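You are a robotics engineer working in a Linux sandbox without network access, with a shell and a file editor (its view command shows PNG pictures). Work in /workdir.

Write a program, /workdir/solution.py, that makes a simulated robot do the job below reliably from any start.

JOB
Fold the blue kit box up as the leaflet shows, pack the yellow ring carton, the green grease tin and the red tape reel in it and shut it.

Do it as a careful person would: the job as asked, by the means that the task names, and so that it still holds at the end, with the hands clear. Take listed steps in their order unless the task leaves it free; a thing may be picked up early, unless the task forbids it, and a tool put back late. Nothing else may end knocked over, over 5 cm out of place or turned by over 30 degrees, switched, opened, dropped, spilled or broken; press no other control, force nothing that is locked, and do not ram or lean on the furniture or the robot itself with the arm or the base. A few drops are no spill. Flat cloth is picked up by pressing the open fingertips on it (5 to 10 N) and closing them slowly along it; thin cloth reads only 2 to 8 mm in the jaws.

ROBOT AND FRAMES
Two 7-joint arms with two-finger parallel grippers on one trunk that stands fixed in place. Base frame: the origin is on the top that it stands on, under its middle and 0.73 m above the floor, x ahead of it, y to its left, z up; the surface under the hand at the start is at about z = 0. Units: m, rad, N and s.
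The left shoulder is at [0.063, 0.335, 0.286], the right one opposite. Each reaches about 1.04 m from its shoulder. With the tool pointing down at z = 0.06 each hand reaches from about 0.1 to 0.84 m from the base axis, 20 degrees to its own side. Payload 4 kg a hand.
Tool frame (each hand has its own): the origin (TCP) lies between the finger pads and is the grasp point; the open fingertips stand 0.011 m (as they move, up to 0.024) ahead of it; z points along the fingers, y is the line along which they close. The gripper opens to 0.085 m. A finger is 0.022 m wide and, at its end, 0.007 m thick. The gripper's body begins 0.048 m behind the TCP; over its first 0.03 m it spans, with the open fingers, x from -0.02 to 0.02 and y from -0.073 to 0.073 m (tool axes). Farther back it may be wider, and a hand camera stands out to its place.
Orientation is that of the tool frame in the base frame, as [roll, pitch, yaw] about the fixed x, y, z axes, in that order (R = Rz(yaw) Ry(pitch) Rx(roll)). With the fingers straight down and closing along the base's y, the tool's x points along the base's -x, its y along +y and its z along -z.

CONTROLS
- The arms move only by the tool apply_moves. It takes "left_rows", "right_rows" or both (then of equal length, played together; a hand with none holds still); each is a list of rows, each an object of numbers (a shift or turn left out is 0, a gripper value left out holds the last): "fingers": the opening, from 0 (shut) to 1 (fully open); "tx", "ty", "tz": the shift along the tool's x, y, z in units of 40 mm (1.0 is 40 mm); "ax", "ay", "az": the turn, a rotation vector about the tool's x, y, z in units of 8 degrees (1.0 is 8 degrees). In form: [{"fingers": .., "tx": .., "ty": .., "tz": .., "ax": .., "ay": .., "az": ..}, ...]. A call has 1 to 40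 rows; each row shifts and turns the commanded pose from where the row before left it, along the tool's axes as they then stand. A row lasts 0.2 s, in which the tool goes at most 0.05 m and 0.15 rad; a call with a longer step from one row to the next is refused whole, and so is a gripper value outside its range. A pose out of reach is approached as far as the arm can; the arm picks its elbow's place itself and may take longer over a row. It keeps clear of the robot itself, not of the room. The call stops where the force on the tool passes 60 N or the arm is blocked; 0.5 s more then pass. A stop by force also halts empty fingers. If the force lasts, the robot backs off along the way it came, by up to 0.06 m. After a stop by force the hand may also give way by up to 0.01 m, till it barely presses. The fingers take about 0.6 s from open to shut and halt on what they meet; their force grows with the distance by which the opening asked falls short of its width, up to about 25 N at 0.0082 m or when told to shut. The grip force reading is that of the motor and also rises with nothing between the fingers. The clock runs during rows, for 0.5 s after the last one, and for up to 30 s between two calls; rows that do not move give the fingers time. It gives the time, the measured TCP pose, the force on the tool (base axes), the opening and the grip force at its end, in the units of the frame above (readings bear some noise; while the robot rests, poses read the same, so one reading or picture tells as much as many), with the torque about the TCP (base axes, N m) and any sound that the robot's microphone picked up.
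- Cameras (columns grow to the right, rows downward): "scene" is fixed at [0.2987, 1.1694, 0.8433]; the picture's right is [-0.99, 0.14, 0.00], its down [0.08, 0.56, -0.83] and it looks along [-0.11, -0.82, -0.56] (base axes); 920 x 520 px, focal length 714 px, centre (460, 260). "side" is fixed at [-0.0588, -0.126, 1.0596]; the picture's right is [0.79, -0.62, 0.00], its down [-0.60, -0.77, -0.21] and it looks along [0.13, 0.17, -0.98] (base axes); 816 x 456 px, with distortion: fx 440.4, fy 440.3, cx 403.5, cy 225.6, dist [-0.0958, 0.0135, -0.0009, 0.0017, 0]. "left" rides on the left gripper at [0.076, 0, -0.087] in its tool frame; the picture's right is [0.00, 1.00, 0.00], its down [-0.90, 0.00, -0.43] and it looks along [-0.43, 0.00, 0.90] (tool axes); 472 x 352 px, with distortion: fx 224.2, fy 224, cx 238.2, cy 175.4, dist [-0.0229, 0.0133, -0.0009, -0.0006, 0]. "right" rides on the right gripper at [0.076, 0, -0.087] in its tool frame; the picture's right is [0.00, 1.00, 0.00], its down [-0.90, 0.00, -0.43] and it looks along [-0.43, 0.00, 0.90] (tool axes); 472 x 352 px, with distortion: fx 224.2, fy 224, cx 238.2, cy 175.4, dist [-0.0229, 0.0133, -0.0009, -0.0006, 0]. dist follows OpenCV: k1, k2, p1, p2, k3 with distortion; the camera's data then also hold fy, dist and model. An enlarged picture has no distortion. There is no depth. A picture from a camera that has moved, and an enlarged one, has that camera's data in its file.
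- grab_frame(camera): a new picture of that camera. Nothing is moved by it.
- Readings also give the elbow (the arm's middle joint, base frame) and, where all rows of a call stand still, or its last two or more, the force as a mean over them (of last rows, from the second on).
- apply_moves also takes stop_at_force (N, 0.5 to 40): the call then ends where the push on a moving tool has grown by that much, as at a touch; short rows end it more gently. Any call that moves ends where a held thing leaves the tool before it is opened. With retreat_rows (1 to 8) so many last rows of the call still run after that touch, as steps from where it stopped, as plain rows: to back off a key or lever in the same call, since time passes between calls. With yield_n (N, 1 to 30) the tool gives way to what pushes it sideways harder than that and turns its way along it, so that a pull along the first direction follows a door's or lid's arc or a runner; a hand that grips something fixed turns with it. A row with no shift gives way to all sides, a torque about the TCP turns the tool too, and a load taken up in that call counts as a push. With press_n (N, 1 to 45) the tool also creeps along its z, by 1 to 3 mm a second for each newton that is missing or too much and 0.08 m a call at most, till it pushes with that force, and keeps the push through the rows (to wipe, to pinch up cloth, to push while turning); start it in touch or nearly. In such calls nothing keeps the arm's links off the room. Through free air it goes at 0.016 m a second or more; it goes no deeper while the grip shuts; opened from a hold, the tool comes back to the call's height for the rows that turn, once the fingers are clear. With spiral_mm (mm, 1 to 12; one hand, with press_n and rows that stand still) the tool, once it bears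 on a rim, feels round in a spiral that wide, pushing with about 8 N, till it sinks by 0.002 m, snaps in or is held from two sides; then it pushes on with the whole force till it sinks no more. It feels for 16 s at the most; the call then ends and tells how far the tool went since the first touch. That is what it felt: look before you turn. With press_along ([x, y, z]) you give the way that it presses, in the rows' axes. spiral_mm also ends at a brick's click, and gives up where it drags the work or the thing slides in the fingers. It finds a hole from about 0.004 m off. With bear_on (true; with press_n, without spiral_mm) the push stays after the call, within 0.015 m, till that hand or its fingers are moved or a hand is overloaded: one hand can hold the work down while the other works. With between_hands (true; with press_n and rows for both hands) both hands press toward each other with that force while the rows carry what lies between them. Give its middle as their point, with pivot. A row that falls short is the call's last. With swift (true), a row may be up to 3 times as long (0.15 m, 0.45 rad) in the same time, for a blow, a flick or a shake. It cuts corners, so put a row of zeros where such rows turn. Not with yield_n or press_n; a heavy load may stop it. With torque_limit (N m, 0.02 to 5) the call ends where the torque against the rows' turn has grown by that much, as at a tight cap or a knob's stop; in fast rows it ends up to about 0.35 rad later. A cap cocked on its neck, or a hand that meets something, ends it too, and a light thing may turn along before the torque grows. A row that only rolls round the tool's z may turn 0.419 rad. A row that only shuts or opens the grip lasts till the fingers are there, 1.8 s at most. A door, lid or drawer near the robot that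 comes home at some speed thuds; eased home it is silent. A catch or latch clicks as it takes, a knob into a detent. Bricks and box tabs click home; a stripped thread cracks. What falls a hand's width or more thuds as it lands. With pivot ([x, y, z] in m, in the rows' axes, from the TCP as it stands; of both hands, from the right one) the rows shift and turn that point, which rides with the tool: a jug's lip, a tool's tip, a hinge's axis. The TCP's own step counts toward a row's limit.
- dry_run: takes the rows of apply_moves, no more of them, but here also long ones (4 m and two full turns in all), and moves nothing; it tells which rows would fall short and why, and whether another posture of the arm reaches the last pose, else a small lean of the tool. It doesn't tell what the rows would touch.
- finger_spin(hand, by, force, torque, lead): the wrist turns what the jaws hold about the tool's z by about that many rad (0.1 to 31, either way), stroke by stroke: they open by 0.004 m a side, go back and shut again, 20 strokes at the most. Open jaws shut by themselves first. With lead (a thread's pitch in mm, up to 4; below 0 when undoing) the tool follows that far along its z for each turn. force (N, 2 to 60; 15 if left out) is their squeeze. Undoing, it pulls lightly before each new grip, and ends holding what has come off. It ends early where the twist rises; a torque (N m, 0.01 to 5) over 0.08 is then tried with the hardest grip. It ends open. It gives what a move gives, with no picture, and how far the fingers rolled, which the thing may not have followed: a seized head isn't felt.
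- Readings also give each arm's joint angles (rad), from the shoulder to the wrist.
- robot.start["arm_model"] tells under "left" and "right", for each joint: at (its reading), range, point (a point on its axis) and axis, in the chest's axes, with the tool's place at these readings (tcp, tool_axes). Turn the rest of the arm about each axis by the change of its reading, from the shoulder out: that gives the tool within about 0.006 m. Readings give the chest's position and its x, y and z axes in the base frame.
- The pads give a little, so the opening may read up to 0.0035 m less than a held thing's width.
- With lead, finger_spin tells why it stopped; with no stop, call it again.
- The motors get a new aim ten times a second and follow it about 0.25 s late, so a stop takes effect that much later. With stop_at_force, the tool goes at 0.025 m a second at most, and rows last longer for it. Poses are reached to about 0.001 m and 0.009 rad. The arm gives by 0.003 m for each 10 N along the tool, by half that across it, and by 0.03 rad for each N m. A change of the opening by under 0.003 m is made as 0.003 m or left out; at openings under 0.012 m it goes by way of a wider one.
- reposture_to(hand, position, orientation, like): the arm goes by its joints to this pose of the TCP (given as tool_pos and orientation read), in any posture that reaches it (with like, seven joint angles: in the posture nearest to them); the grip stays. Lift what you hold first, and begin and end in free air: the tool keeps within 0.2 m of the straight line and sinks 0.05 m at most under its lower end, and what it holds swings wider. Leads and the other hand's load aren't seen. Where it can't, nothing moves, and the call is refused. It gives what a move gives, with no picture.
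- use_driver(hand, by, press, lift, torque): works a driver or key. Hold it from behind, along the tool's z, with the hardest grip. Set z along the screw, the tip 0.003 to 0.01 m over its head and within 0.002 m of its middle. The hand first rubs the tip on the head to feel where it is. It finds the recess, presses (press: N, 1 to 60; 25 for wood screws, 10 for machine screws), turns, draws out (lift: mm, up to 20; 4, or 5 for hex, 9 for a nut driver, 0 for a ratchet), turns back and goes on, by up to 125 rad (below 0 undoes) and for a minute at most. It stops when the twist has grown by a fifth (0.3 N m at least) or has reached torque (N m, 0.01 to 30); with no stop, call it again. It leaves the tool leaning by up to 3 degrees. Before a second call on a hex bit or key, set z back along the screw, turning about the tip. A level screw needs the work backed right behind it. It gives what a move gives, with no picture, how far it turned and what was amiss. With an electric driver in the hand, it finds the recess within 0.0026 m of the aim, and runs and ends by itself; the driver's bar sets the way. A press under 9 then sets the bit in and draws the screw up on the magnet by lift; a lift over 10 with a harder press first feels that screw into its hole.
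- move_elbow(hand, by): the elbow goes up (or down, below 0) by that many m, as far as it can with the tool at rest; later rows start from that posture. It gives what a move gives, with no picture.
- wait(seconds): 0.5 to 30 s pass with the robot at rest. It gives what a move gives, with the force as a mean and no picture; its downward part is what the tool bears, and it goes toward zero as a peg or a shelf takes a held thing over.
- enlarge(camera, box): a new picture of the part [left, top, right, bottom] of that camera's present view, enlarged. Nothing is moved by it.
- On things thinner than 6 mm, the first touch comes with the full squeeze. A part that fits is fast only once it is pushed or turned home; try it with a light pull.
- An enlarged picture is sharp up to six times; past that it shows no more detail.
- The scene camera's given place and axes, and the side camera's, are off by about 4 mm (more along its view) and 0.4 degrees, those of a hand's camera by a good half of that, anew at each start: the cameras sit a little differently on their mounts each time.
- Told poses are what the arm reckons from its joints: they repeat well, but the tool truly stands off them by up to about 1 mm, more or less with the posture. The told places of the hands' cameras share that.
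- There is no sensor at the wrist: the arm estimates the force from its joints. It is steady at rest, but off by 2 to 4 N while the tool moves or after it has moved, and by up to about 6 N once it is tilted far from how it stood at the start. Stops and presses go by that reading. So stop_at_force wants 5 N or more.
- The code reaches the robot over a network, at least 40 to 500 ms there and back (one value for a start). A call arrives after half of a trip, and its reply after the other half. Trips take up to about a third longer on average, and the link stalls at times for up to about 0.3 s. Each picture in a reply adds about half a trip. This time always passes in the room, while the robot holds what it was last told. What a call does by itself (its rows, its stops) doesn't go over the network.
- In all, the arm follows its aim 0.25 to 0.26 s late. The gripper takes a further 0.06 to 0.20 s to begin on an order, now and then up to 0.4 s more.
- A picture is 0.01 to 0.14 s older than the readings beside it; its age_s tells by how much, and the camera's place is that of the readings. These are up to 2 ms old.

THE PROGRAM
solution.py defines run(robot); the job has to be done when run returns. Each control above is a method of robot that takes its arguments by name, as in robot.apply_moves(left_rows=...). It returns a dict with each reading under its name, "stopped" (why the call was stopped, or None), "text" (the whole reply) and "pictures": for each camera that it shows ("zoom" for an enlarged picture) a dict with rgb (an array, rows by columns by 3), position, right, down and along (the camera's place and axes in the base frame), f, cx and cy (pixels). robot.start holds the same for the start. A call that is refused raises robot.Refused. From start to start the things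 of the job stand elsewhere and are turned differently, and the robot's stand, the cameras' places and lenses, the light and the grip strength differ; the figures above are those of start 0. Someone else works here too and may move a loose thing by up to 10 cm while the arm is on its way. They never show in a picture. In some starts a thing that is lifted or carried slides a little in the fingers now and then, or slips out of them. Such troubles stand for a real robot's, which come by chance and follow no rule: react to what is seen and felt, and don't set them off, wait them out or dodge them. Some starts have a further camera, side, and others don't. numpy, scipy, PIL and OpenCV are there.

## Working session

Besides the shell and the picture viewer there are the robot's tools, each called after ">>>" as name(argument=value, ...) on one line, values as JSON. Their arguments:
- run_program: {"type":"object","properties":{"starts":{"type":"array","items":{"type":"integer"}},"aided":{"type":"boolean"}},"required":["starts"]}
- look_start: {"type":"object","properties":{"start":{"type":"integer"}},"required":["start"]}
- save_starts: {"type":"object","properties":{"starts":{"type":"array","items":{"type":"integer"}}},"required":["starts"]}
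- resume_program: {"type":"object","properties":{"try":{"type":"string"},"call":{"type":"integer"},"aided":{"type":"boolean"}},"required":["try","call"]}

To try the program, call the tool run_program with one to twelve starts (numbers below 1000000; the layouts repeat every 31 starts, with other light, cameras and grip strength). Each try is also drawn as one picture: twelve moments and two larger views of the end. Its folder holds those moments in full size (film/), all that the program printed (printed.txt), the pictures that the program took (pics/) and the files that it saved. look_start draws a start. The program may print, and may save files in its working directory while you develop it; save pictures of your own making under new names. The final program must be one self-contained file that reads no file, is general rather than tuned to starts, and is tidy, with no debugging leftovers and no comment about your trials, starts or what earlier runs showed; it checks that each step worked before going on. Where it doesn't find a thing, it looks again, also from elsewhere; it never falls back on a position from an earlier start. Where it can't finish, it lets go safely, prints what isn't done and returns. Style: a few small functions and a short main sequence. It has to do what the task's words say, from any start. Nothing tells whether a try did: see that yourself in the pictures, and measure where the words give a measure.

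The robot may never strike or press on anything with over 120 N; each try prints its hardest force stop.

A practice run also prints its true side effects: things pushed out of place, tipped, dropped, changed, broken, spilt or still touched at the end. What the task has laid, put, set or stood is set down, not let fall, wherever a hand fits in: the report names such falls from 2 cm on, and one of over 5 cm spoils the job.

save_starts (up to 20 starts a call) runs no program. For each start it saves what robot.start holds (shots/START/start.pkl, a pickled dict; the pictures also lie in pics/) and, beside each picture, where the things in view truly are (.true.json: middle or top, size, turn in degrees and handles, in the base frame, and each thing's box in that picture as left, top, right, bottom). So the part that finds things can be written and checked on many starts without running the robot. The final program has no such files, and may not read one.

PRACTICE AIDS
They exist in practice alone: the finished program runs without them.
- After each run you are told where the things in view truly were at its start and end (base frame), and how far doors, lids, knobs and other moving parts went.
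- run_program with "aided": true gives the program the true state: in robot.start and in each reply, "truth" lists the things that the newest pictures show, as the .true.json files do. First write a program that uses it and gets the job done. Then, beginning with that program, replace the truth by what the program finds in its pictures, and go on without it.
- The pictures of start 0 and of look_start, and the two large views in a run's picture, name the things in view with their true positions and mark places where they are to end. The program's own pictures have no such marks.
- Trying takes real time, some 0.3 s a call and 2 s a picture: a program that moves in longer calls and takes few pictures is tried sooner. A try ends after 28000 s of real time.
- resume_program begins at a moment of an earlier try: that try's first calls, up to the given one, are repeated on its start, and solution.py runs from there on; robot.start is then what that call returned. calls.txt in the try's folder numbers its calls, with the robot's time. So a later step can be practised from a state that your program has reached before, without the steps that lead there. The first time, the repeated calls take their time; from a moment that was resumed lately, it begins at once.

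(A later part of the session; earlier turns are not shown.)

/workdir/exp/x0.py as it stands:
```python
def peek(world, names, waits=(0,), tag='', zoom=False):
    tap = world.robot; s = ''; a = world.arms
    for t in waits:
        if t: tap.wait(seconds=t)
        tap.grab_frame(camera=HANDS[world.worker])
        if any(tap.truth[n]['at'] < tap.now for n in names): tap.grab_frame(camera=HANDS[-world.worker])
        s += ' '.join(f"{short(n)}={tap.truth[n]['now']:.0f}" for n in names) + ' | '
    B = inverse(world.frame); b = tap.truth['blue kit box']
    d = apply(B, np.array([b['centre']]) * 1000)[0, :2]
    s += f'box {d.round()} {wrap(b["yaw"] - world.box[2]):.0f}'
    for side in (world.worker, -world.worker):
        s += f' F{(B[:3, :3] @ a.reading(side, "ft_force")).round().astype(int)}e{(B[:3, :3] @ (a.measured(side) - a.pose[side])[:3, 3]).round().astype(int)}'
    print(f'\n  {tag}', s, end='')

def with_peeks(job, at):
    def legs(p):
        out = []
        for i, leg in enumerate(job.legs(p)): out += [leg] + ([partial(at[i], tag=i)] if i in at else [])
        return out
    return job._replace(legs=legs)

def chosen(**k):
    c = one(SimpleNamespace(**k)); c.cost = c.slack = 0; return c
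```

>>> resume_program(try="088_start11", call=150, aided=true)

```text
start 11: the program ran to its end; ended at 457 s after 79 calls; force stops 0; side effects: none; picture: runs/094_start11/film.png
truly, at the start (base frame, m): blue kit box middle [0.229, 0.183, 0.002], turned 165.0 degrees; yellow ring carton middle [0.18, 0.537, 0.009], turned 111.0 degrees; blue kit box inside top [0.229, 0.181, 0.003], turned 165.0 degrees; green grease tin middle [0.291, -0.16, 0.009], turned -126.0 degrees; red tape reel middle [0.099, -0.174, 0.009], turned 41.0 degrees; blue kit box left back ear middle [0.3, 0.059, 0.002], turned to 0.0 degrees (shut 90.0, open 0.0); blue kit box left lid wing middle [0.266, -0.034, 0.002], turned to 0.0 degrees (shut 90.0, open 0.0); blue kit box left side middle [0.327, 0.156, 0.002], turned to 0.0 degrees (shut 90.0, open 0.0); leaflet middle [0.503, 0.247, 0.133], turned -87.0 degrees; blue kit box back wall middle [0.203, 0.085, 0.002], turned to -0.0 degrees (shut 90.0, open 0.0); blue kit box lid middle [0.178, -0.007, 0.002], turned to 0.0 degrees (shut 90.0, open 0.0); blue kit box left front ear middle [0.354, 0.255, 0.002], turned to 0.0 degrees (shut 90.0, open 0.0); blue kit box lid flap middle [0.154, -0.096, 0.002], turned to 0.0 degrees (shut 90.0, open 0.0); blue kit box inner wall middle [0.268, 0.324, 0.002], turned to 0.0 degrees (shut 90.0, open 0.0); blue kit box wall top middle [0.262, 0.303, 0.002], turned to 0.0 degrees (shut 90.0, open 0.0); blue kit box right lid wing middle [0.089, 0.014, 0.002], turned to 0.0 degrees (shut 90.0, open 0.0)
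truly, at the end (base frame, m): blue kit box middle [0.242, 0.484, 0.002], turned -178.0 degrees; yellow ring carton middle [0.069, 0.706, 0.009], turned 0.0 degrees; blue kit box inside top [0.242, 0.482, 0.003], turned -178.0 degrees; green grease tin middle [0.291, -0.16, 0.009], turned -126.0 degrees; red tape reel middle [0.099, -0.174, 0.009], turned 41.0 degrees; blue kit box inner wall middle [0.239, 0.568, 0.043], turned to 61.6 degrees (shut 90.0, open 0.0); blue kit box wall top middle [0.238, 0.588, 0.036], turned to 55.2 degrees (shut 90.0, open 0.0); blue kit box left back ear middle [0.307, 0.406, 0.023], turned to 85.2 degrees (shut 90.0, open 0.0); blue kit box front wall middle [0.239, 0.577, 0.017], turned to 52.8 degrees (shut 90.0, open 0.0); blue kit box left front ear middle [0.299, 0.566, 0.023], turned to 86.7 degrees (shut 90.0, open 0.0); blue kit box right back ear middle [0.185, 0.399, 0.022], turned to 80.7 degrees (shut 90.0, open 0.0); blue kit box back wall middle [0.247, 0.382, 0.002], turned to -0.0 degrees (shut 90.0, open 0.0); blue kit box right front ear middle [0.181, 0.56, 0.022], turned to 87.7 degrees (shut 90.0, open 0.0); blue kit box left side middle [0.326, 0.487, 0.021], turned to 83.9 degrees (shut 90.0, open 0.0); blue kit box right side middle [0.16, 0.48, 0.021], turned to 86.7 degrees (shut 90.0, open 0.0); blue kit box lid middle [0.25, 0.286, 0.002], turned to 0.0 degrees (shut 90.0, open 0.0)
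truly, parts that move: blue kit box left back ear turns from 90 (shut) to 0 (open) degrees: 0 at the start, 0 to 85.3 on the way, 85.2 at the end; blue kit box left lid wing turns from 90 (shut) to 0 (open) degrees: 0 at the start, 0 to 0 on the way, 0 at the end; blue kit box left side turns from 90 (shut) to 0 (open) degrees: 0 at the start, 0 to 90.9 on the way, 83.9 at the end; blue kit box back wall turns from 90 (shut) to 0 (open) degrees: -0 at the start, -0 to 0.9 on the way, -0 at the end; blue kit box lid turns from 90 (shut) to 0 (open) degrees: 0 at the start, -0.5 to 0 on the way, 0 at the end; blue kit box left front ear turns from 90 (shut) to 0 (open) degrees: 0 at the start, 0 to 101 on the way, 86.7 at the end; blue kit box lid flap turns from 90 (shut) to 0 (open) degrees: 0 at the start, 0 to 0 on the way, 0 at the end; blue kit box inner wall turns from 90 (shut) to 0 (open) degrees: 0 at the start, 0 to 109.9 on the way, 61.6 at the end
[150 350s] front wall L0/0
8 6,18,14 o72,24 i10,37 F14,4 k0
10 28,38,13 o45,55 i-17,59 F6,2 k0
11 91,38,9 o-25,64 i-56,67 F4,3 k0
12 91,75,12 o-34,44 i-65,47 F-1,6 k0
13 50,39,2 o55,64 i-5,69 F1,-0 k0
15 50,39,2 o56,56 i56,56 F1,0 k0
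16.0 56,40,2 o30,58 i30,58 F2,0 k0
16.1 72,43,2 o9,61 i9,61 F3,0 k0
16.2 82,48,2 o-7,61 i-7,61 F2,1 k0
16.3 89,58,4 o-17,55 i-17,55 F2,1 k0
16.4 91,70,8 o-22,48 i-22,48 F4,4 k0
16.5 91,78,10 o-24,44 i-24,44 F4,7 k0
18.0 91,81,10 o-24,42 i-24,42 F3,6 k0
18.1 91,82,10 o-24,42 i-24,42 F3,6 k0
18.2 91,85,9 o-18,43 i-25,42 F0,5 k0
18.3 90,86,8 o-9,45 i-24,41 F1,4 k0
18.4 91,86,8 o1,47 i-25,41 F-0,3 k0
18.5 91,86,8 o6,48 i-28,41 F0,3 k0
18.6 91,86,7 o8,41 i-30,41 F0,3 k0
19 91,87,9 o3,34 i-32,39 F2,5 k0
20 91,90,11 o1,32 i-32,36 F3,5 k0
21 91,98,14 o1,29 i-30,31 F5,8 k0
22 91,99,22 o1,27 i-28,28 F3,8 k0
24 91,98,48 o1,11 i-27,11 F4,6 k0
26 89,97,59 o1,12 i-21,12 F3,-1 k0
27 88,95,62 o1,12 i-20,12 F-3,-1 k0
28 88,93,66 o1,10 i-19,13 F-1,9 k0
29 91,85,74 o3,13 i-20,11 F1,11 k0
34 90,70,110 o1,10 i-9,10 F8,-2 k0
36 90,70,108 o3,63 i-19,63 F1,-1 k0 > fw=53 wt=55 iw=62 mv1 clicks 0
end 455s cpu 7
```

```bash
cd /workdir && echo "SPLIT = (8,); PEEK = (6, 7, 9, 10, 11, 12, 14, 16, 17, 18, 19, 24, 26)" > exp/z.py && ./mk2 exp/r1.py exp/x0.py exp/x6.py exp/y2.py exp/z.py
```

```text
(no output)
```

>>> resume_program(try="088_start11", call=171, aided=true)

```text
start 11: the program ran to its end; ended at 473 s after 42 calls; force stops 0; side effects: none; picture: runs/095_start11/film.png
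truly, at the start (base frame, m): blue kit box middle [0.229, 0.183, 0.002], turned 165.0 degrees; yellow ring carton middle [0.18, 0.537, 0.009], turned 111.0 degrees; blue kit box inside top [0.229, 0.181, 0.003], turned 165.0 degrees; green grease tin middle [0.291, -0.16, 0.009], turned -126.0 degrees; red tape reel middle [0.099, -0.174, 0.009], turned 41.0 degrees; blue kit box left back ear middle [0.3, 0.059, 0.002], turned to 0.0 degrees (shut 90.0, open 0.0); blue kit box left lid wing middle [0.266, -0.034, 0.002], turned to 0.0 degrees (shut 90.0, open 0.0); blue kit box left side middle [0.327, 0.156, 0.002], turned to 0.0 degrees (shut 90.0, open 0.0); leaflet middle [0.503, 0.247, 0.133], turned -87.0 degrees; blue kit box back wall middle [0.203, 0.085, 0.002], turned to -0.0 degrees (shut 90.0, open 0.0); blue kit box lid middle [0.178, -0.007, 0.002], turned to 0.0 degrees (shut 90.0, open 0.0); blue kit box left front ear middle [0.354, 0.255, 0.002], turned to 0.0 degrees (shut 90.0, open 0.0); blue kit box lid flap middle [0.154, -0.096, 0.002], turned to 0.0 degrees (shut 90.0, open 0.0); blue kit box inner wall middle [0.268, 0.324, 0.002], turned to 0.0 degrees (shut 90.0, open 0.0); blue kit box wall top middle [0.262, 0.303, 0.002], turned to 0.0 degrees (shut 90.0, open 0.0); blue kit box right lid wing middle [0.089, 0.014, 0.002], turned to 0.0 degrees (shut 90.0, open 0.0)
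truly, at the end (base frame, m): blue kit box middle [0.244, 0.487, 0.002], turned -178.0 degrees; yellow ring carton middle [0.069, 0.706, 0.009], turned 0.0 degrees; blue kit box inside top [0.244, 0.485, 0.003], turned -178.0 degrees; green grease tin middle [0.291, -0.16, 0.009], turned -126.0 degrees; red tape reel middle [0.099, -0.174, 0.009], turned 41.0 degrees; blue kit box wall top middle [0.242, 0.565, 0.041], turned to 90.6 degrees (shut 90.0, open 0.0); blue kit box inner wall middle [0.242, 0.562, 0.021], turned to 88.4 degrees (shut 90.0, open 0.0); blue kit box front wall middle [0.242, 0.569, 0.021], turned to 89.2 degrees (shut 90.0, open 0.0); blue kit box left back ear middle [0.307, 0.409, 0.021], turned to 85.2 degrees (shut 90.0, open 0.0); blue kit box left front ear middle [0.299, 0.567, 0.021], turned to 89.5 degrees (shut 90.0, open 0.0); blue kit box right back ear middle [0.187, 0.403, 0.021], turned to 80.7 degrees (shut 90.0, open 0.0); blue kit box back wall middle [0.248, 0.386, 0.002], turned to 0.0 degrees (shut 90.0, open 0.0); blue kit box left side middle [0.326, 0.49, 0.021], turned to 88.9 degrees (shut 90.0, open 0.0); blue kit box right side middle [0.163, 0.484, 0.021], turned to 88.9 degrees (shut 90.0, open 0.0); blue kit box lid middle [0.251, 0.29, 0.002], turned to -0.0 degrees (shut 90.0, open 0.0); blue kit box left lid wing middle [0.343, 0.29, 0.002], turned to 0.0 degrees (shut 90.0, open 0.0)
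truly, parts that move: blue kit box left back ear turns from 90 (shut) to 0 (open) degrees: 0 at the start, 0 to 85.3 on the way, 85.2 at the end; blue kit box left lid wing turns from 90 (shut) to 0 (open) degrees: 0 at the start, 0 to 0 on the way, 0 at the end; blue kit box left side turns from 90 (shut) to 0 (open) degrees: 0 at the start, 0 to 90.3 on the way, 88.9 at the end; blue kit box back wall turns from 90 (shut) to 0 (open) degrees: -0 at the start, -0 to 2.2 on the way, 0 at the end; blue kit box lid turns from 90 (shut) to 0 (open) degrees: 0 at the start, -0.7 to 0 on the way, -0 at the end; blue kit box left front ear turns from 90 (shut) to 0 (open) degrees: 0 at the start, 0 to 98.1 on the way, 89.5 at the end; blue kit box lid flap turns from 90 (shut) to 0 (open) degrees: 0 at the start, 0 to 0 on the way, 0 at the end; blue kit box inner wall turns from 90 (shut) to 0 (open) degrees: 0 at the start, 0 to 110.6 on the way, 88.4 at the end
[171 414s] front wall L0/0
6 91,52,57 o-1,31 i-63,35 F9,-0 k0
7 91,51,55 o-2,38 i-33,47 F6,1 k0
8.0 91,51,55 o-0,34 i-36,39 F2,4 k0
9 91,52,55 o-0,32 i-34,37 F3,7 k0
10 91,50,67 o-0,30 i-33,31 F6,9 k0
11 91,50,79 o1,26 i-28,27 F6,7 k0
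12 89,29,97 o2,17 i-34,17 F5,5 k0
14 89,37,107 o2,11 i-27,10 F6,5 k0
16 90,70,111 o1,12 i-9,12 F10,3 k0
17 90,68,108 o1,11 i-11,12 F4,8 k0
18 91,72,108 o3,11 i-9,9 F14,7 k0
19 90,73,107 o0,10 i-10,11 F4,14 k0
24 89,79,100 o0,16 i-22,15 F-0,2 k2
26 89,79,100 o-12,49 i-12,49 F-2,4 k2 > fw=89 wt=91 iw=88 mv4 clicks 2
end 472s cpu 7
```

```bash
cd /workdir; ls; wc -l src/*.py; cat src/a_geom.py
```

```text
ch.py
col.py
col2.py
exp
fake.py
geo.py
layouts.py
lib.py
map1.py
mk
mk2
mont.py
ov.py
pics
rect.py
runs
shots
solution.py
src
src_bak1
src_bak2
start0
t1.py
t2.py
t3.py
t4.py
t5.py
topview.py
v
  315 src/a_geom.py
  361 src/b_vision.py
  451 src/c_motion.py
  427 src/d_jobs.py
   25 src/dev.py
  254 src/e_main.py
 1833 total
"""Fold the blue kit box, pack the carton, the tin and the reel in it and shut it.

Lengths are in mm and angles in degrees, except where the robot is spoken to.
Poses are 4 x 4 matrices, and most functions take whole arrays of them.
"""
import re
from collections import Counter, namedtuple
from functools import partial
from types import SimpleNamespace

import cv2
import numpy as np
from scipy import ndimage
from scipy.optimize import least_squares
from scipy.spatial.transform import Rotation

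X, Y, Z = range(3)
LEFT, RIGHT = 1, -1
HANDS = {LEFT: "left", RIGHT: "right"}
RNG = np.random.default_rng(0)


class Trouble(Exception):
    """A step did not go as planned."""


# ---------------------------------------------------------------- geometry

def sin(angle):
    return np.sin(np.radians(angle))


def cos(angle):
    return np.cos(np.radians(angle))


def bearing(x, y):
    return np.degrees(np.arctan2(y, x))


def wrap(angle):
    return (angle + 180) % 360 - 180


def length(vectors):
    return np.sqrt(np.einsum("...i,...i", vectors, vectors))


def shift(x=0.0, y=0.0, z=0.0):
    pose = np.tile(np.eye(4), np.broadcast(x, y, z).shape + (1, 1))
    pose[..., 0, 3], pose[..., 1, 3], pose[..., 2, 3] = x, y, z
    return pose


def turn(axis, angle):
    i, j = (axis + 1) % 3, (axis + 2) % 3
    pose = np.tile(np.eye(4), np.shape(angle) + (1, 1))
    pose[..., i, i] = pose[..., j, j] = cos(angle)
    pose[..., j, i], pose[..., i, j] = sin(angle), -sin(angle)
    return pose


def place(x, y, yaw):
    return shift(x, y) @ turn(Z, yaw)


def spot_of(pose):
    """The x, y and yaw of a pose."""
    return pose[0, 3], pose[1, 3], bearing(pose[0, 0], pose[1, 0])


def inverse(pose):
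    return np.linalg.inv(pose)


def apply(pose, points):
    return points @ pose[..., :3, :3].swapaxes(-1, -2) + pose[..., None, :3, 3]


def aim(yaw, lean_x=0.0, lean_y=0.0):
    """Fingers down and hand camera toward yaw, the wrist leaning toward +x and +y."""
    return turn(X, -lean_y) @ turn(Y, lean_x) @ turn(Z, yaw) @ turn(X, 180)


def search(cost, ranges, islands=16, rounds=18, size=24, guess=None, enough=-np.inf):
    """Minimise cost by cross-entropy searches run side by side, dropping the poor ones.

    ranges maps each name to (low, high) or to a list of choices. cost is given all
    candidates at once, as columns under those names. Returns the best and its cost.
    """
    names = list(ranges)
    chosen = np.array([isinstance(ranges[name], list) for name in names])
    low, high = np.array([(min(ranges[name]), max(ranges[name])) for name in names], float).T
    mean = RNG.uniform(low, high, (islands, len(names)))
    for i, name in enumerate(names):
        if chosen[i]:
            mean[:, i] = RNG.permutation(np.resize(RNG.permutation(ranges[name]), islands))
        if guess and name in guess:
            mean[:max(1, islands // 4), i] = guess[name]
    spread = np.tile(np.where(chosen, 0, (high - low) / 4), (islands, 1))
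    best = mean
    for step in range(rounds):
        trials = mean[:, None] + spread[:, None] * RNG.normal(size=(len(mean), size, len(names)))
        trials = np.clip(trials, low, high)
        trials[:, 0], trials[:, 1] = best, mean
        columns = trials.reshape(-1, len(names)).T[..., None]
        costs = cost(SimpleNamespace(**dict(zip(names, columns)))).reshape(-1, size)
        elite = np.take_along_axis(trials, costs.argsort(1)[:, :size // 5, None], 1)
        spread = 0.55 * spread + 0.5 * np.sqrt(((elite - mean[:, None]) ** 2).mean(1))
        keep = costs.min(1).argsort()[:max(2, len(mean) // 2) if step % 4 == 3 else None]
        best, mean, spread = elite[keep, 0], elite[keep].mean(1), spread[keep]
        if costs.min() <= enough:
            break
    return SimpleNamespace(**dict(zip(names, best[0]))), costs.min()


def one(choice):
    """A result of search in the form in which its cost takes candidates."""
    return SimpleNamespace(**{name: np.full((1, 1), value) for name, value in vars(choice).items()})


# ---------------------------------------------------------------- the arms

UPPER_ARM, FOREARM, WRIST_TO_TOOL = 421, 314, 310
OPEN, PAD_HALF_WIDTH, PAD_THICKNESS = 85, 11, 7
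HAND_CAMERA = shift(76, 0, -87) @ turn(Y, -25.5) @ turn(Z, 90)
FINGER_BALLS = 8
PALM_BALLS = [(0, 0, -95, 40), (80, 0, -92, 21), (50, 0, -108, 16), (-46, 0, -100, 26),
              (0, 0, -140, 46), (55, 20, -160, 28), (55, -20, -160, 28), (0, 0, -195, 46)]
HAND_BALLS = FINGER_BALLS + 2 + len(PALM_BALLS)


def tip(width):
    """How far the fingertips stand ahead of the tool's origin at this opening."""
    return np.sqrt(57.5 ** 2 - (37 - (OPEN - width) / 2) ** 2) - 33


def shoulder(side):
    return shift(60, 330 * side, 286)


def joints(tool, side):
    """Joints 1, 2 and 4 to 7 that put the tool there with the elbow straight up."""
    wrist = tool[..., :3, 3] - WRIST_TO_TOOL * tool[..., :3, 2] - shoulder(side)[..., :3, 3]
    span = np.clip(length(wrist), 150, UPPER_ARM + FOREARM - 1)
    bend = np.arccos((span ** 2 - UPPER_ARM ** 2 - FOREARM ** 2) / (2 * UPPER_ARM * FOREARM))
    azimuth = bearing(wrist[..., 0], wrist[..., 1])
    stoop = (bearing(wrist[..., 2], length(wrist[..., :2]))
             - bearing(UPPER_ARM + FOREARM * np.cos(bend), FOREARM * np.sin(bend)))
    hand = turn(Y, -stoop - np.degrees(bend)) @ turn(Z, -azimuth) @ tool
    return np.stack([azimuth, stoop, np.degrees(bend), bearing(hand[..., 0, 2], hand[..., 1, 2]),
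                     bearing(hand[..., 2, 2], length(hand[..., :2, 2])),
                     bearing(hand[..., 2, 0], -hand[..., 2, 1])], -1)


def tool_pose(angles, side):
    azimuth, stoop, bend, twist, nod, roll = np.moveaxis(angles, -1, 0)
    return (shoulder(side) @ turn(Z, azimuth) @ turn(Y, stoop) @ shift(z=UPPER_ARM)
            @ turn(Y, bend) @ shift(z=FOREARM) @ turn(Z, twist) @ turn(Y, nod)
            @ turn(Z, roll + 180) @ shift(z=WRIST_TO_TOOL))


def elbow_place(angles, side):
    azimuth, stoop = angles[..., 0], angles[..., 1]
    way = np.stack([sin(stoop) * cos(azimuth), sin(stoop) * sin(azimuth), cos(stoop)], -1)
    return shoulder(side)[..., :3, 3] + UPPER_ARM * way


def joint_slack(tool, side, angles):
    """How far, about in mm, the arm is from its limits and from a straight wrist."""
    span = length(tool[..., :3, 3] - WRIST_TO_TOOL * tool[..., :3, 2] - shoulder(side)[..., :3, 3])
    azimuth, _, _, twist, nod, roll = np.moveaxis(angles, -1, 0)
    return np.min([span - 265, 710 - span, 160 - abs(azimuth), 2 * (110 - nod), 155 - abs(roll),
                   150 * (sin(nod) * (cos(twist) + 0.5 * abs(sin(twist))) - 0.2)], 0)


def hand_balls(width):
    """Balls (x, y, z, radius) that cover a hand, in its tool frame; fingers first."""
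    end, face = tip(width), width / 2
    finger = [(-6.5, face + 3.5, end - 4.5, 5), (6.5, face + 3.5, end - 4.5, 5),
              (0, face + 4, end - 21, 11), (0, face + 14, end - 46, 18)]
    knuckle = (0, 43 + 0.07 * width, -64 - 0.2 * width, 24)
    return np.array([(x, y * half, z, radius) for x, y, z, radius in finger + [knuckle]
                     for half in (1, -1)] + PALM_BALLS)


def arm_balls(tool, width, side, angles):
    """Middles and radii of balls that cover hand and arm, for a row of poses and openings."""
    hand = np.array([hand_balls(w) for w in np.broadcast_to(width, tool.shape[-3])])
    top, elbow = shoulder(side)[..., :3, 3], elbow_place(angles, side)
    wrist = tool[..., :3, 3] - WRIST_TO_TOOL * tool[..., :3, 2]
    limbs = ([wrist + 55 * tool[..., :3, 2]] + [wrist + s * (elbow - wrist) for s in (0, .25, .5, .75)]
             + [elbow + s * (top - elbow) for s in (0, .2, .4, .58)])
    middles = np.concatenate([apply(tool, hand[..., :3]), np.stack(limbs, -2)], -2)
    radii = np.r_[hand[0, :, 3], 52, 66, 54, 56, 64, 80, 66, 60, 56]
    return middles.astype(np.float32), radii.astype(np.float32)


def gap_between(first, second):
    """The least gap between two sets of balls."""
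    (a, a_radii), (b, b_radii) = first, second
    squares = (a * a).sum(-1)[..., None] + (b * b).sum(-1)[..., None, :] - 2 * a @ b.swapaxes(-1, -2)
    return (np.sqrt(np.maximum(squares, 0)) - (a_radii[:, None] + b_radii)).min((-1, -2))


# ---------------------------------------------------------------- the box and what goes in it

CARD, WALL_HEIGHT, ITEM_HEIGHT = 3, 42, 18
Panel = namedtuple("Panel", "parent hinge outline")
Block = namedtuple("Block", "into half rounding")


def blank():
    """The flat blank: x across it, y toward the lid. A hinge is (x, y, outward direction)."""
    def mirrored(half):
        return half + [(-x, y) for x, y in half[::-1]]

    panels = {
        "base": Panel(None, None, mirrored([(81.5, -81.6), (81.5, 81.7)])),
        "front wall": Panel("base", (0, -81.6, -90), mirrored([(83, -120.6), (83, -81.6)])),
        "wall top": Panel("front wall", (0, -120.6, -90), mirrored([(79, -127.5), (79, -120.6)])),
        "inner wall": Panel("wall top", (0, -127.5, -90), mirrored([(76, -163.5), (79, -127.5)])),
        "back wall": Panel("base", (0, 81.7, 90), mirrored([(83, 81.7), (83, 120.5)])),
        "lid": Panel("back wall", (0, 120.5, 90), mirrored([(77, 120.5), (77, 273.6)])),
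        "lid flap": Panel("lid", (0, 273.6, 90), mirrored([(72, 273.6), (60, 304)]))}
    for name, s in (("left", -1), ("right", 1)):
        side = name + " side"
        for part, parent, (x, y, outward), outline in (
                (" side", "base", (81.5, 0, 90 - 90 * s),
                 [(81.5, -78.3), (120.5, -78.3), (120.5, 78.3), (81.5, 78.3)]),
                (" front ear", side, (102, -78.3, -90),
                 [(84.5, -127.5), (108, -127.5), (119, -108), (119, -78.3), (84.5, -78.3)]),
                (" back ear", side, (102, 78.3, 90),
                 [(84.5, 78.3), (119, 78.3), (119, 105), (108, 124), (84.5, 124)]),
                (" lid wing", "lid", (77, 208, 90 - 90 * s),
                 [(77, 127), (83, 128), (89, 131.5), (97, 140.5), (103, 150.5), (107.5, 162),
                  (107.5, 255), (77, 266)])):
            panels[name + part] = Panel(parent, (s * x, y, outward),
                                        [(s * u, v) for u, v in outline[::s]])
    return panels


PANELS = blank()
HINGES = list(PANELS)[1:]
BOUNDS = {name: np.c_[(np.min(panel.outline, 0), np.max(panel.outline, 0)), (0, CARD)]
          for name, panel in PANELS.items()}
INSIDE = np.array([(-68, -61), (68, 64.5)])
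Item = namedtuple("Item", "colour length width round")
ITEMS = {"ring carton": Item("yellow", 70, 42, False), "grease tin": Item("green", 50, 50, True),
         "tape reel": Item("red", 54, 54, True)}


def folded(angles):
    """For each panel, the move from the flat blank to its place at these hinge angles."""
    poses = {"base": shift()}
    for name in HINGES:
        hinge = shift(z=CARD / 2) @ place(*PANELS[name].hinge)
        poses[name] = poses[PANELS[name].parent] @ hinge @ turn(Y, -angles[name]) @ inverse(hinge)
    return poses


def border(outline, step):
    """Points along a closed outline, and the outline's direction at each."""
    points, ways = [], []
    for a, b in zip(np.array(outline, float), np.roll(outline, -1, 0)):
        count = int(np.ceil(length(b - a) / step))
        points += [a + (b - a) * (i + 0.5) / count for i in range(count)]
        ways += [(b - a) / length(b - a)] * count
    return np.array(points), np.array(ways)


def lifted(points, z):
    return np.c_[points, np.full(len(points), z)]


def box_points(angles, step, panels=PANELS):
    """Points along the edges of the panels, in the box's frame."""
    return np.vstack([apply(pose, lifted(np.vstack([border(PANELS[name].outline, step)[0],
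                                                    PANELS[name].outline]), CARD / 2))
                      for name, pose in folded(angles).items() if name in panels])


def standing(angles, but=()):
    """The panels that stand off the table, as blocks in the box's frame."""
    return [Block(shift(*-BOUNDS[name].mean(0)) @ inverse(pose), np.ptp(BOUNDS[name], axis=0) / 2, 0)
            for name, pose in folded(angles).items() if name not in but
            and apply(pose, lifted(PANELS[name].outline, 0))[:, 2].max() > 8]


def item_block(name, pose):
    item = ITEMS[name]
    rounding = item.round * item.width / 2
    return Block(inverse(pose @ shift(z=ITEM_HEIGHT / 2)),
                 np.array([item.length / 2 - rounding, item.width / 2 - rounding, ITEM_HEIGHT / 2]), rounding)


def gap_to_blocks(middles, radii, blocks):
    """The least gap between each set of balls and the blocks."""
    points = middles.reshape(-1, 3).T.astype(np.float32)
    gap = np.full(points.shape[1], 999, np.float32)
    for into, half, rounding in blocks:
        into = into.astype(np.float32)
        x, y, z = abs(into[:3, :3] @ points + into[:3, 3:]) - half[:, None].astype(np.float32)
        flat = np.hypot(np.maximum(x, 0), np.maximum(y, 0)) + np.minimum(np.maximum(x, y), 0) - rounding
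        gap = np.minimum(gap, np.where(z > 0, np.hypot(np.maximum(flat, 0), z), flat))
    return (gap.reshape(middles.shape[:-1]) - radii).min(-1)


def item_rim(name, z=0.0):
    item = ITEMS[name]
    if item.round:
        ways = np.arange(0, 360, 15)
        return lifted(np.c_[cos(ways), sin(ways)] * item.width / 2, z)
    corners = np.array([(1, 1), (-1, 1), (-1, -1), (1, -1)]) * (item.length, item.width) / 2
    return lifted(np.r_[corners, border(corners, 20)[0]], z)
```

```bash
cd /workdir; cat src/b_vision.py
```

```text
# ---------------------------------------------------------------- pictures

class Picture:
    """An undistorted picture, sorted by colour, with the place of its camera."""

    def __init__(self, camera, data, mount, robot_balls):
        self.camera, self.robot_balls = camera, robot_balls
        self.told = shift(*np.multiply(data["position"], 1000))
        axes = np.transpose([data["right"], data["down"], data["along"]])
        self.told[:3, :3] = Rotation.from_matrix(axes).as_matrix()
        self.pose = self.told @ mount
        self.focal = np.array([data["f"], data.get("fy", data["f"])])
        self.centre = np.array([data["cx"], data["cy"]]) - 0.5
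        lens = np.eye(3)
        lens[:2, :2], lens[:2, 2] = np.diag(self.focal), self.centre
        rgb = cv2.undistort(np.ascontiguousarray(data["rgb"]), lens,
                            np.array(data.get("dist", np.zeros(5)), float)).astype(np.float32)
        self.size = np.array(rgb.shape[1::-1])
        self.sort_colours(rgb)

    def sort_colours(self, rgb):
        """The wood of the table serves as the white balance."""
        logs = np.log(cv2.GaussianBlur(rgb, (0, 0), 0.8) + 8)
        red, blue = logs[..., 0] - logs[..., 1], logs[..., 2] - logs[..., 1]
        wood = (red - blue > 0.5) & (abs(red + 0.7 * blue) < 0.3)
        cast = 0.07, -0.11
        if wood.mean() > 0.05:
            wood &= red - blue > np.median((red - blue)[wood])
            cast = np.median(red[wood]) - 0.255, np.median(blue[wood]) + 0.37
        red, blue = red - cast[0], blue - cast[1]
        warmth, tint, lit = red - blue, red + 0.69 * blue, logs.max(-1) > 4
        self.colours = {"blue": warmth < -0.42,
                        "wood": (warmth > 0.28) & (abs(tint) < 0.12) & lit,
                        "yellow": (tint < -0.13) & (red > -0.1) & (blue < -0.22) & lit,
                        "green": (red < -0.2) & (blue < 0.05),
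                        "red": (red > 0.35) & (tint > 0.28) & lit}
        self.card = cv2.GaussianBlur(rgb[..., 2] - 0.4 * rgb[..., 0], (0, 0), 0.6)
        self.coolness = -warmth

    def project(self, points, pose=None):
        """Pixels of points; those behind the camera land far outside the picture."""
        local = apply(inverse(self.pose if pose is None else pose), points)
        return local[..., :2] / np.maximum(local[..., 2:], 1e-3) * self.focal + self.centre

    def rays(self, pixels):
        rays = lifted((pixels - self.centre) / self.focal, 1) @ self.pose[:3, :3].T
        return rays / length(rays)[:, None]

    def holds(self, pixels, margin=0):
        return ((pixels >= margin) & (pixels <= self.size - 1 - margin)).all(-1)

    def read(self, image, pixels, order=0):
        return ndimage.map_coordinates(image.astype(np.float32, copy=False),
                                       np.moveaxis(pixels[..., ::-1], -1, 0), order=order)

    def hidden(self, points):
        """Whether the robot stands between the camera and each point."""
        middles, radii = self.robot_balls
        middles, points = middles - self.pose[:3, 3], points - self.pose[:3, 3]
        along = (points / length(points)[:, None]) @ middles.T
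        covered = (middles ** 2).sum(-1) - along ** 2 < (radii + 1) ** 2
        return (covered & (along > 0) & (length(middles) > radii + 5)
                & (along < length(points)[:, None])).any(-1)


def from_above(pictures, colour, points):
    """Whether any picture shows this colour at each of the points."""
    return np.any([picture.read(picture.colours[colour], picture.project(points))
                   for picture in pictures], 0)


def grid(low, high, step):
    ticks = [np.arange(a, b, step) for a, b in zip(low, high)]
    return np.stack(np.meshgrid(*ticks, [0.0], indexing="ij"), -1)[..., 0, :]


# ---------------------------------------------------------------- finding the box

def prisms():
    """Each panel, and each tab, as (panel, outline, bounding planes, which faces are blue)."""
    shapes = [(name, panel.outline) for name, panel in PANELS.items()]
    shapes += [("inner wall", [(x, -166.5), (x + 34, -166.5), (x + 34, -163.5), (x, -163.5)])
               for x in (-62, 28)]
    for name, outline in shapes:
        middles, ways = border(outline, 1000)
        normals = ways[:, ::-1] * (1, -1)
        planes = np.r_[np.c_[lifted(normals, 0), -(normals * middles).sum(1)],
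                       [(0, 0, -1, 0), (0, 0, 1, -CARD)]]
        joined = [any(cv2.pointPolygonTest(np.float32(other), tuple(point), False) > 0
                      for _, other in shapes) for point in middles + 0.5 * normals]
        yield name, outline, planes, np.array(joined + [True, True])


PRISMS = list(prisms())


def cast_rays(origin, rays, poses):
    """How far each ray goes until it meets the box, and whether it is blue there."""
    depth, blue = np.full(len(rays), np.inf), np.zeros(len(rays), bool)
    for name, _, planes, blue_faces in PRISMS:
        planes = planes @ inverse(poses[name])
        rate = rays @ planes[:, :3].T + 1e-12
        reach = -(planes[:, :3] @ origin + planes[:, 3]) / rate
        entry = np.where(rate < 0, reach, -np.inf)
        hit = entry.max(1) < np.minimum(np.where(rate > 0, reach, np.inf).min(1), depth)
        depth[hit], blue[hit] = entry[hit].max(1), blue_faces[entry[hit].argmax(1)]
    return depth, blue


def edge_marks():
    """Points on the edges of both faces of the flat blank: panel, point and direction."""
    marks = [(list(PANELS).index(name), *point, z, *way, 0) for name, outline, _, _ in PRISMS
             for point, way in zip(*border(outline, 5)) for z in (0, CARD)]
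    marks = np.array(marks)
    return marks[:, 0].astype(int), marks[:, 1:4], marks[:, 4:]


MARK_PANEL, MARK_POINT, MARK_WAY = edge_marks()


def box_state(values):
    """Panel poses in the room from x, y, yaw and the hinge angles."""
    values = np.moveaxis(values, -1, 0)
    return {name: place(*values[:3]) @ pose
            for name, pose in folded(dict(zip(HINGES, values[3:]))).items()}


def marks_at(poses, marks, ahead=0):
    stack = np.stack(list(poses.values()), -3)[..., MARK_PANEL[marks], :, :]
    return apply(stack, (MARK_POINT + ahead * MARK_WAY)[marks, None])[..., 0, :]


def blue_borders(picture, poses):
    """The marks at which blue should end in the picture: index, pixel and outward normal."""
    marks = np.arange(len(MARK_PANEL))
    points = marks_at(poses, marks)
    marks = marks[picture.holds(picture.project(points), 5) & ~picture.hidden(points)]
    pixels, eye = picture.project(points[marks]), picture.pose[:3, 3]
    normals = (picture.project(marks_at(poses, marks, 1)) - pixels)[:, ::-1] * (1, -1)
    normals /= length(normals)[:, None] + 1e-9
    depths, blue = zip(*(cast_rays(eye, picture.rays(pixels + s * normals), poses) for s in (-.2, .2)))
    seen = (blue[0] != blue[1]) & (np.minimum(*depths) > length(points[marks] - eye) - 4)
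    return marks[seen], pixels[seen], (normals * np.where(blue[0], 1, -1)[:, None])[seen]


def border_offsets(picture, pixels, normals, reach):
    """How many pixels farther out the blue really ends; NaN where no such border is near."""
    steps = np.arange(-reach - 2, reach + 2.1, 0.5)
    line = pixels[:, None] + steps[:, None] * normals[:, None]
    card, cool = picture.read(picture.card, line, 1), picture.read(picture.coolness, line, 1)
    drop = card[:, :-2] - card[:, 2:]
    before, here, after = drop[:, 2:-4], drop[:, 3:-3], drop[:, 4:-2]
    good = ((here >= before) & (here > after) & (here > 0.08 * card[:, :-8] + 1.5)
            & (cool[:, :-8] > 0.4) & (cool[:, :-8] - np.minimum(cool[:, 8:], cool[:, 6:-2]) > 0.2))
    best = np.where(good, here / (1 + (steps[4:-4] / reach) ** 2), -1).argmax(1)[:, None]
    before, here, after, good = (np.take_along_axis(a, best, 1)[:, 0] for a in (before, here, after, good))
    peak = steps[4:-4][best[:, 0]] + 0.25 * (after - before) / (2 * here - before - after + 1e-6)
    return np.where(good, peak, np.nan)


def agreement(pictures, values):
    """For each expected bit of border: its panel, and whether the pictures show it there."""
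    poses, panels, found = box_state(values), [], []
    for picture in pictures:
        marks, pixels, normals = blue_borders(picture, poses)
        panels.append(MARK_PANEL[marks])
        found.append(abs(border_offsets(picture, pixels, normals, 2)) < 1.5)
    return np.concatenate(panels), np.concatenate(found)


def mount_pose(values):
    x, y, z, a, b, c = np.moveaxis(values, -1, 0)
    return shift(x, y, z) @ turn(X, a) @ turn(Y, b) @ turn(Z, c)


def fit_borders(pictures, values, doubt, cameras=()):
    """Fit the box's values, each within its doubt, and the mounts of the named cameras."""
    count = len(values)
    prior = np.r_[values, np.zeros(6 * len(cameras))]
    doubt = np.r_[doubt, [2.5, 2.5, 2.5, 0.3, 0.3, 0.3] * len(cameras)]
    values = prior.copy()
    for reach in (9, 7, 5, 3, 2, 2):
        nudged = values + 0.01 * np.r_[np.zeros((1, len(values))), np.eye(len(values))]
        poses = box_state(nudged[:, :count])
        matrix, vector = np.diag(doubt ** -2.0), (prior - values) / doubt ** 2
        for picture in pictures:
            eyes = picture.pose[None]
            if picture.camera in cameras:
                at = count + 6 * cameras.index(picture.camera)
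                eyes = picture.told @ mount_pose(nudged[:, at:at + 6])
                picture.pose = eyes[0]
            marks, pixels, normals = blue_borders(picture, {name: p[0] for name, p in poses.items()})
            offsets = border_offsets(picture, pixels, normals, reach)
            slopes = ((picture.project(marks_at(poses, marks), eyes)[1:] - pixels) * normals).sum(-1) / 0.01
            weights = np.nan_to_num(0.5 / (1 + (3 * offsets / reach) ** 2))
            matrix += (slopes * weights) @ slopes.T
            vector += slopes @ (weights * np.nan_to_num(offsets))
        values += np.linalg.solve(matrix, vector)
    return values[:count], dict(zip(cameras, mount_pose(values[count:].reshape(-1, 6))))


def rough_place(pictures, values, reach, twist):
    """The place, within reach and twist of values, at which the box covers most blue."""
    faces = []
    for name, pose in folded(dict(zip(HINGES, values[3:]))).items():
        points = grid(BOUNDS[name][0, :2] + 4, BOUNDS[name][1, :2], 22).reshape(-1, 3)
        faces.append(apply(pose, points + (0, 0, CARD)))
    faces = np.vstack(faces)
    blues = [cv2.GaussianBlur(np.float32(p.colours["blue"]) - 1.5 * np.float32(p.colours["wood"]),
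                              (0, 0), 2) for p in pictures]

    def cost(p):
        points = apply(place(p.x, p.y, p.yaw)[:, 0], faces)
        votes = sum(picture.read(blue, picture.project(points)) for picture, blue in zip(pictures, blues))
        return -np.clip(votes, -1.5, 1).mean(-1)

    x, y, yaw = values[:3]
    best, _ = search(cost, {"x": (x - reach, x + reach), "y": (y - reach, y + reach),
                            "yaw": (yaw - twist, yaw + twist)}, islands=32, rounds=20)
    return np.r_[best.x, best.y, best.yaw, values[3:]]


def scan_hinge(pictures, values, name):
    """The angle of one hinge that the pictures bear out best; its present one if they don't tell."""
    def score(angle):
        _, found = agreement(pictures, np.r_[values[:at], angle, values[at + 1:]])
        return found.sum() - 0.7 * (~found).sum()

    at = 3 + HINGES.index(name)
    angles = np.r_[values[at], np.arange(-63 if name.endswith("ear") else 0, 113, 3.5)]
    scores = np.array([score(angle) for angle in angles]) - 0.04 * abs(angles - values[at])
    return angles[scores.argmax()]


# ---------------------------------------------------------------- finding the items

Sighting = namedtuple("Sighting", "x y yaw doubt")
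COMPASS = np.c_[cos(np.arange(0, 360, 10)), sin(np.arange(0, 360, 10))]


def fit_item(picture, name, pixels):
    """The place at which the item's outline fits round these pixels."""
    def misfit(values):
        outline = picture.project(apply(place(*values), rims))
        return ((outline @ COMPASS.T).max(0) - extent) * scale

    rims = np.r_[item_rim(name, 1), item_rim(name, ITEM_HEIGHT + 1)]
    extent = (pixels @ COMPASS.T).max(0)
    eye, ray = picture.pose[:3, 3], picture.rays(pixels.mean(0)[None])[0]
    distance = (eye[2] - ITEM_HEIGHT / 2) / max(-ray[2], 0.05)
    scale = distance / picture.focal[0]
    if not 500 < len(pixels) * scale ** 2 < 15000:
        return None
    fit = min((least_squares(misfit, [*(eye + distance * ray)[:2], yaw], loss="soft_l1", max_nfev=25)
               for yaw in ([0] if ITEMS[name].round else [0, 60, 120])), key=lambda f: f.cost)
    return Sighting(*fit.x, np.abs(fit.fun).mean() + distance / 300)


def sightings(pictures, name):
    """Everything of the item's colour and about its shape, surest first."""
    found = []
    for picture in pictures:
        mask = cv2.morphologyEx(np.uint8(picture.colours[ITEMS[name].colour]), cv2.MORPH_CLOSE,
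                                np.ones((5, 5)))
        count, labels, stats, _ = cv2.connectedComponentsWithStats(mask)
        for label in range(1, count):
            if stats[label, cv2.CC_STAT_AREA] > 40:
                found.append(fit_item(picture, name, np.argwhere(labels == label)[:, ::-1]))
    return sorted((s for s in found if s and s.doubt < 10), key=lambda s: s.doubt)


# ---------------------------------------------------------------- the room

def signed_distance(solid, step):
    outside, inside = ndimage.distance_transform_edt(~solid), ndimage.distance_transform_edt(solid)
    return np.float32(step * np.where(solid, 0.5 - inside, outside - 0.5))


class Room:
    """The table, the walls at its back and ends, and whatever stands on it for good."""
    STEP = 10
    STAND_HEIGHT, STAND_SLOPE, CLUTTER_HEIGHT = 275, 1.96, 100

    def __init__(self, pictures, box, items):
        self.pictures, self.box = pictures, box
        self.find_table()
        self.low = np.array([-950.0, -1100.0, 0.0])
        cells = grid(self.low[:2], (950, 1100), self.STEP)
        points = apply(self.frame, cells)
        on_table = self.on_table(points)
        trunk = self.trunk_heights(points, 0)
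        bare = from_above(pictures, "wood", points) | self.under_blank(points, 15)
        bare |= self.trunk_heights(points, 25) > 0
        for item in items:
            bare |= length(points[..., :2] - item[:2]) < 60
        taken = ndimage.binary_opening(on_table & ~bare, np.ones((3, 3)))
        heights = np.maximum(self.clutter_heights(taken), trunk)
        heights[(cells[..., 0] > self.extent[1, 0]) | (cells[..., 1] < self.extent[0, 1])
                | (cells[..., 1] > self.extent[1, 1])] = 2000
        self.heights = heights
        self.space = signed_distance(np.arange(0, 800, self.STEP) < heights[..., None], self.STEP)
        self.floor = signed_distance(taken | ~on_table, self.STEP)[..., None]
        self.into = (inverse(self.frame @ shift(*self.low))[:3] / self.STEP).astype(np.float32)

    def on_table(self, points):
        points = apply(inverse(self.frame), points)[..., :2]
        return ((points > self.extent[0]) & (points < self.extent[1])).all(-1)

    def under_blank(self, points, margin):
        x, y, _ = np.moveaxis(apply(inverse(self.box), points), -1, 0)
        return (abs(x) < np.interp(y, (-165, -128, 124, 255, 304), (76, 120, 120, 108, 60)) + margin) & (
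            abs(y - 69) < 235 + margin)

    @staticmethod
    def trunk_heights(points, margin):
        """The arms' feet and the mast between them."""
        x, y = points[..., 0], abs(points[..., 1])
        return np.select([(x < 30 + margin) & (x > -350) & (y < 35 + margin),
                          np.hypot(x - 60, y - 330) < 52 + margin,
                          (np.hypot(x, y) < 54 + margin) | (abs(x) < 88 + margin) & (y < 28 + margin)],
                         [2000, 330, 120])

    def find_table(self):
        """frame has its x across the table toward the back wall; extent is the table in it."""
        points = grid((-900, -1100), (1100, 1100), self.STEP)
        wood = ndimage.binary_opening(from_above(self.pictures, "wood", points), np.ones((4, 4)))
        labels, _ = ndimage.label(wood)
        wood &= np.bincount(labels.ravel())[labels] > 150
        ways = np.arange(0, 180, 0.5)
        across = points[wood][:, :2] @ np.array([cos(ways), sin(ways)])
        way = ways[np.ptp(np.percentile(across, (0.5, 99.5), axis=0), axis=0).argmin()]
        print_on_leaflet = from_above(self.pictures, "blue", points) & ~self.under_blank(points, 30)
        offsets = apply(turn(Z, -way), points[print_on_leaflet] - self.box[:3, 3])
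        self.frame = turn(Z, way + 180 * (np.sign(offsets[abs(offsets[:, 1]) < 500, 0]).sum() < 0))
        feet = apply(inverse(self.frame), np.array([shoulder(side)[:3, 3] for side in HANDS]))[:, :2]
        known = np.r_[apply(inverse(self.frame), points[wood])[:, :2], feet + (60, 150), feet - (0, 150)]
        self.extent = np.array([known.min(0), known.max(0)]) + [[-5], [5]]

    def clutter_heights(self, taken):
        """What reaches far back is a leaflet's stand, which slopes away; the rest is low."""
        runs, _ = ndimage.label(taken, [[0, 1, 0]] * 3)
        rows = np.indices(taken.shape)[0]
        behind = rows - ndimage.minimum(rows, runs, np.arange(runs.max() + 1))[runs]
        slope = np.minimum(self.STAND_SLOPE * self.STEP * (behind + 1), self.STAND_HEIGHT)
        deep = np.bincount(runs.ravel())[runs] * self.STEP > 110
        heights = taken * np.where(deep, slope, self.CLUTTER_HEIGHT)
        return ndimage.grey_dilation(heights, (1, 5))

    def lookup(self, field, points):
        cells = self.into[:, :3] @ points.reshape(-1, 3).T.astype(np.float32) + self.into[:, 3:] + 0.5
        index = np.ravel_multi_index(cells.astype(int), field.shape, mode="clip")
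        return field.ravel()[index].reshape(points.shape[:-1])

    def gap(self, points):
        return self.lookup(self.space, points)

    def floor_gap(self, points):
        """How far inside the bare table top each point lies, seen from above."""
        return self.lookup(self.floor, points)
```

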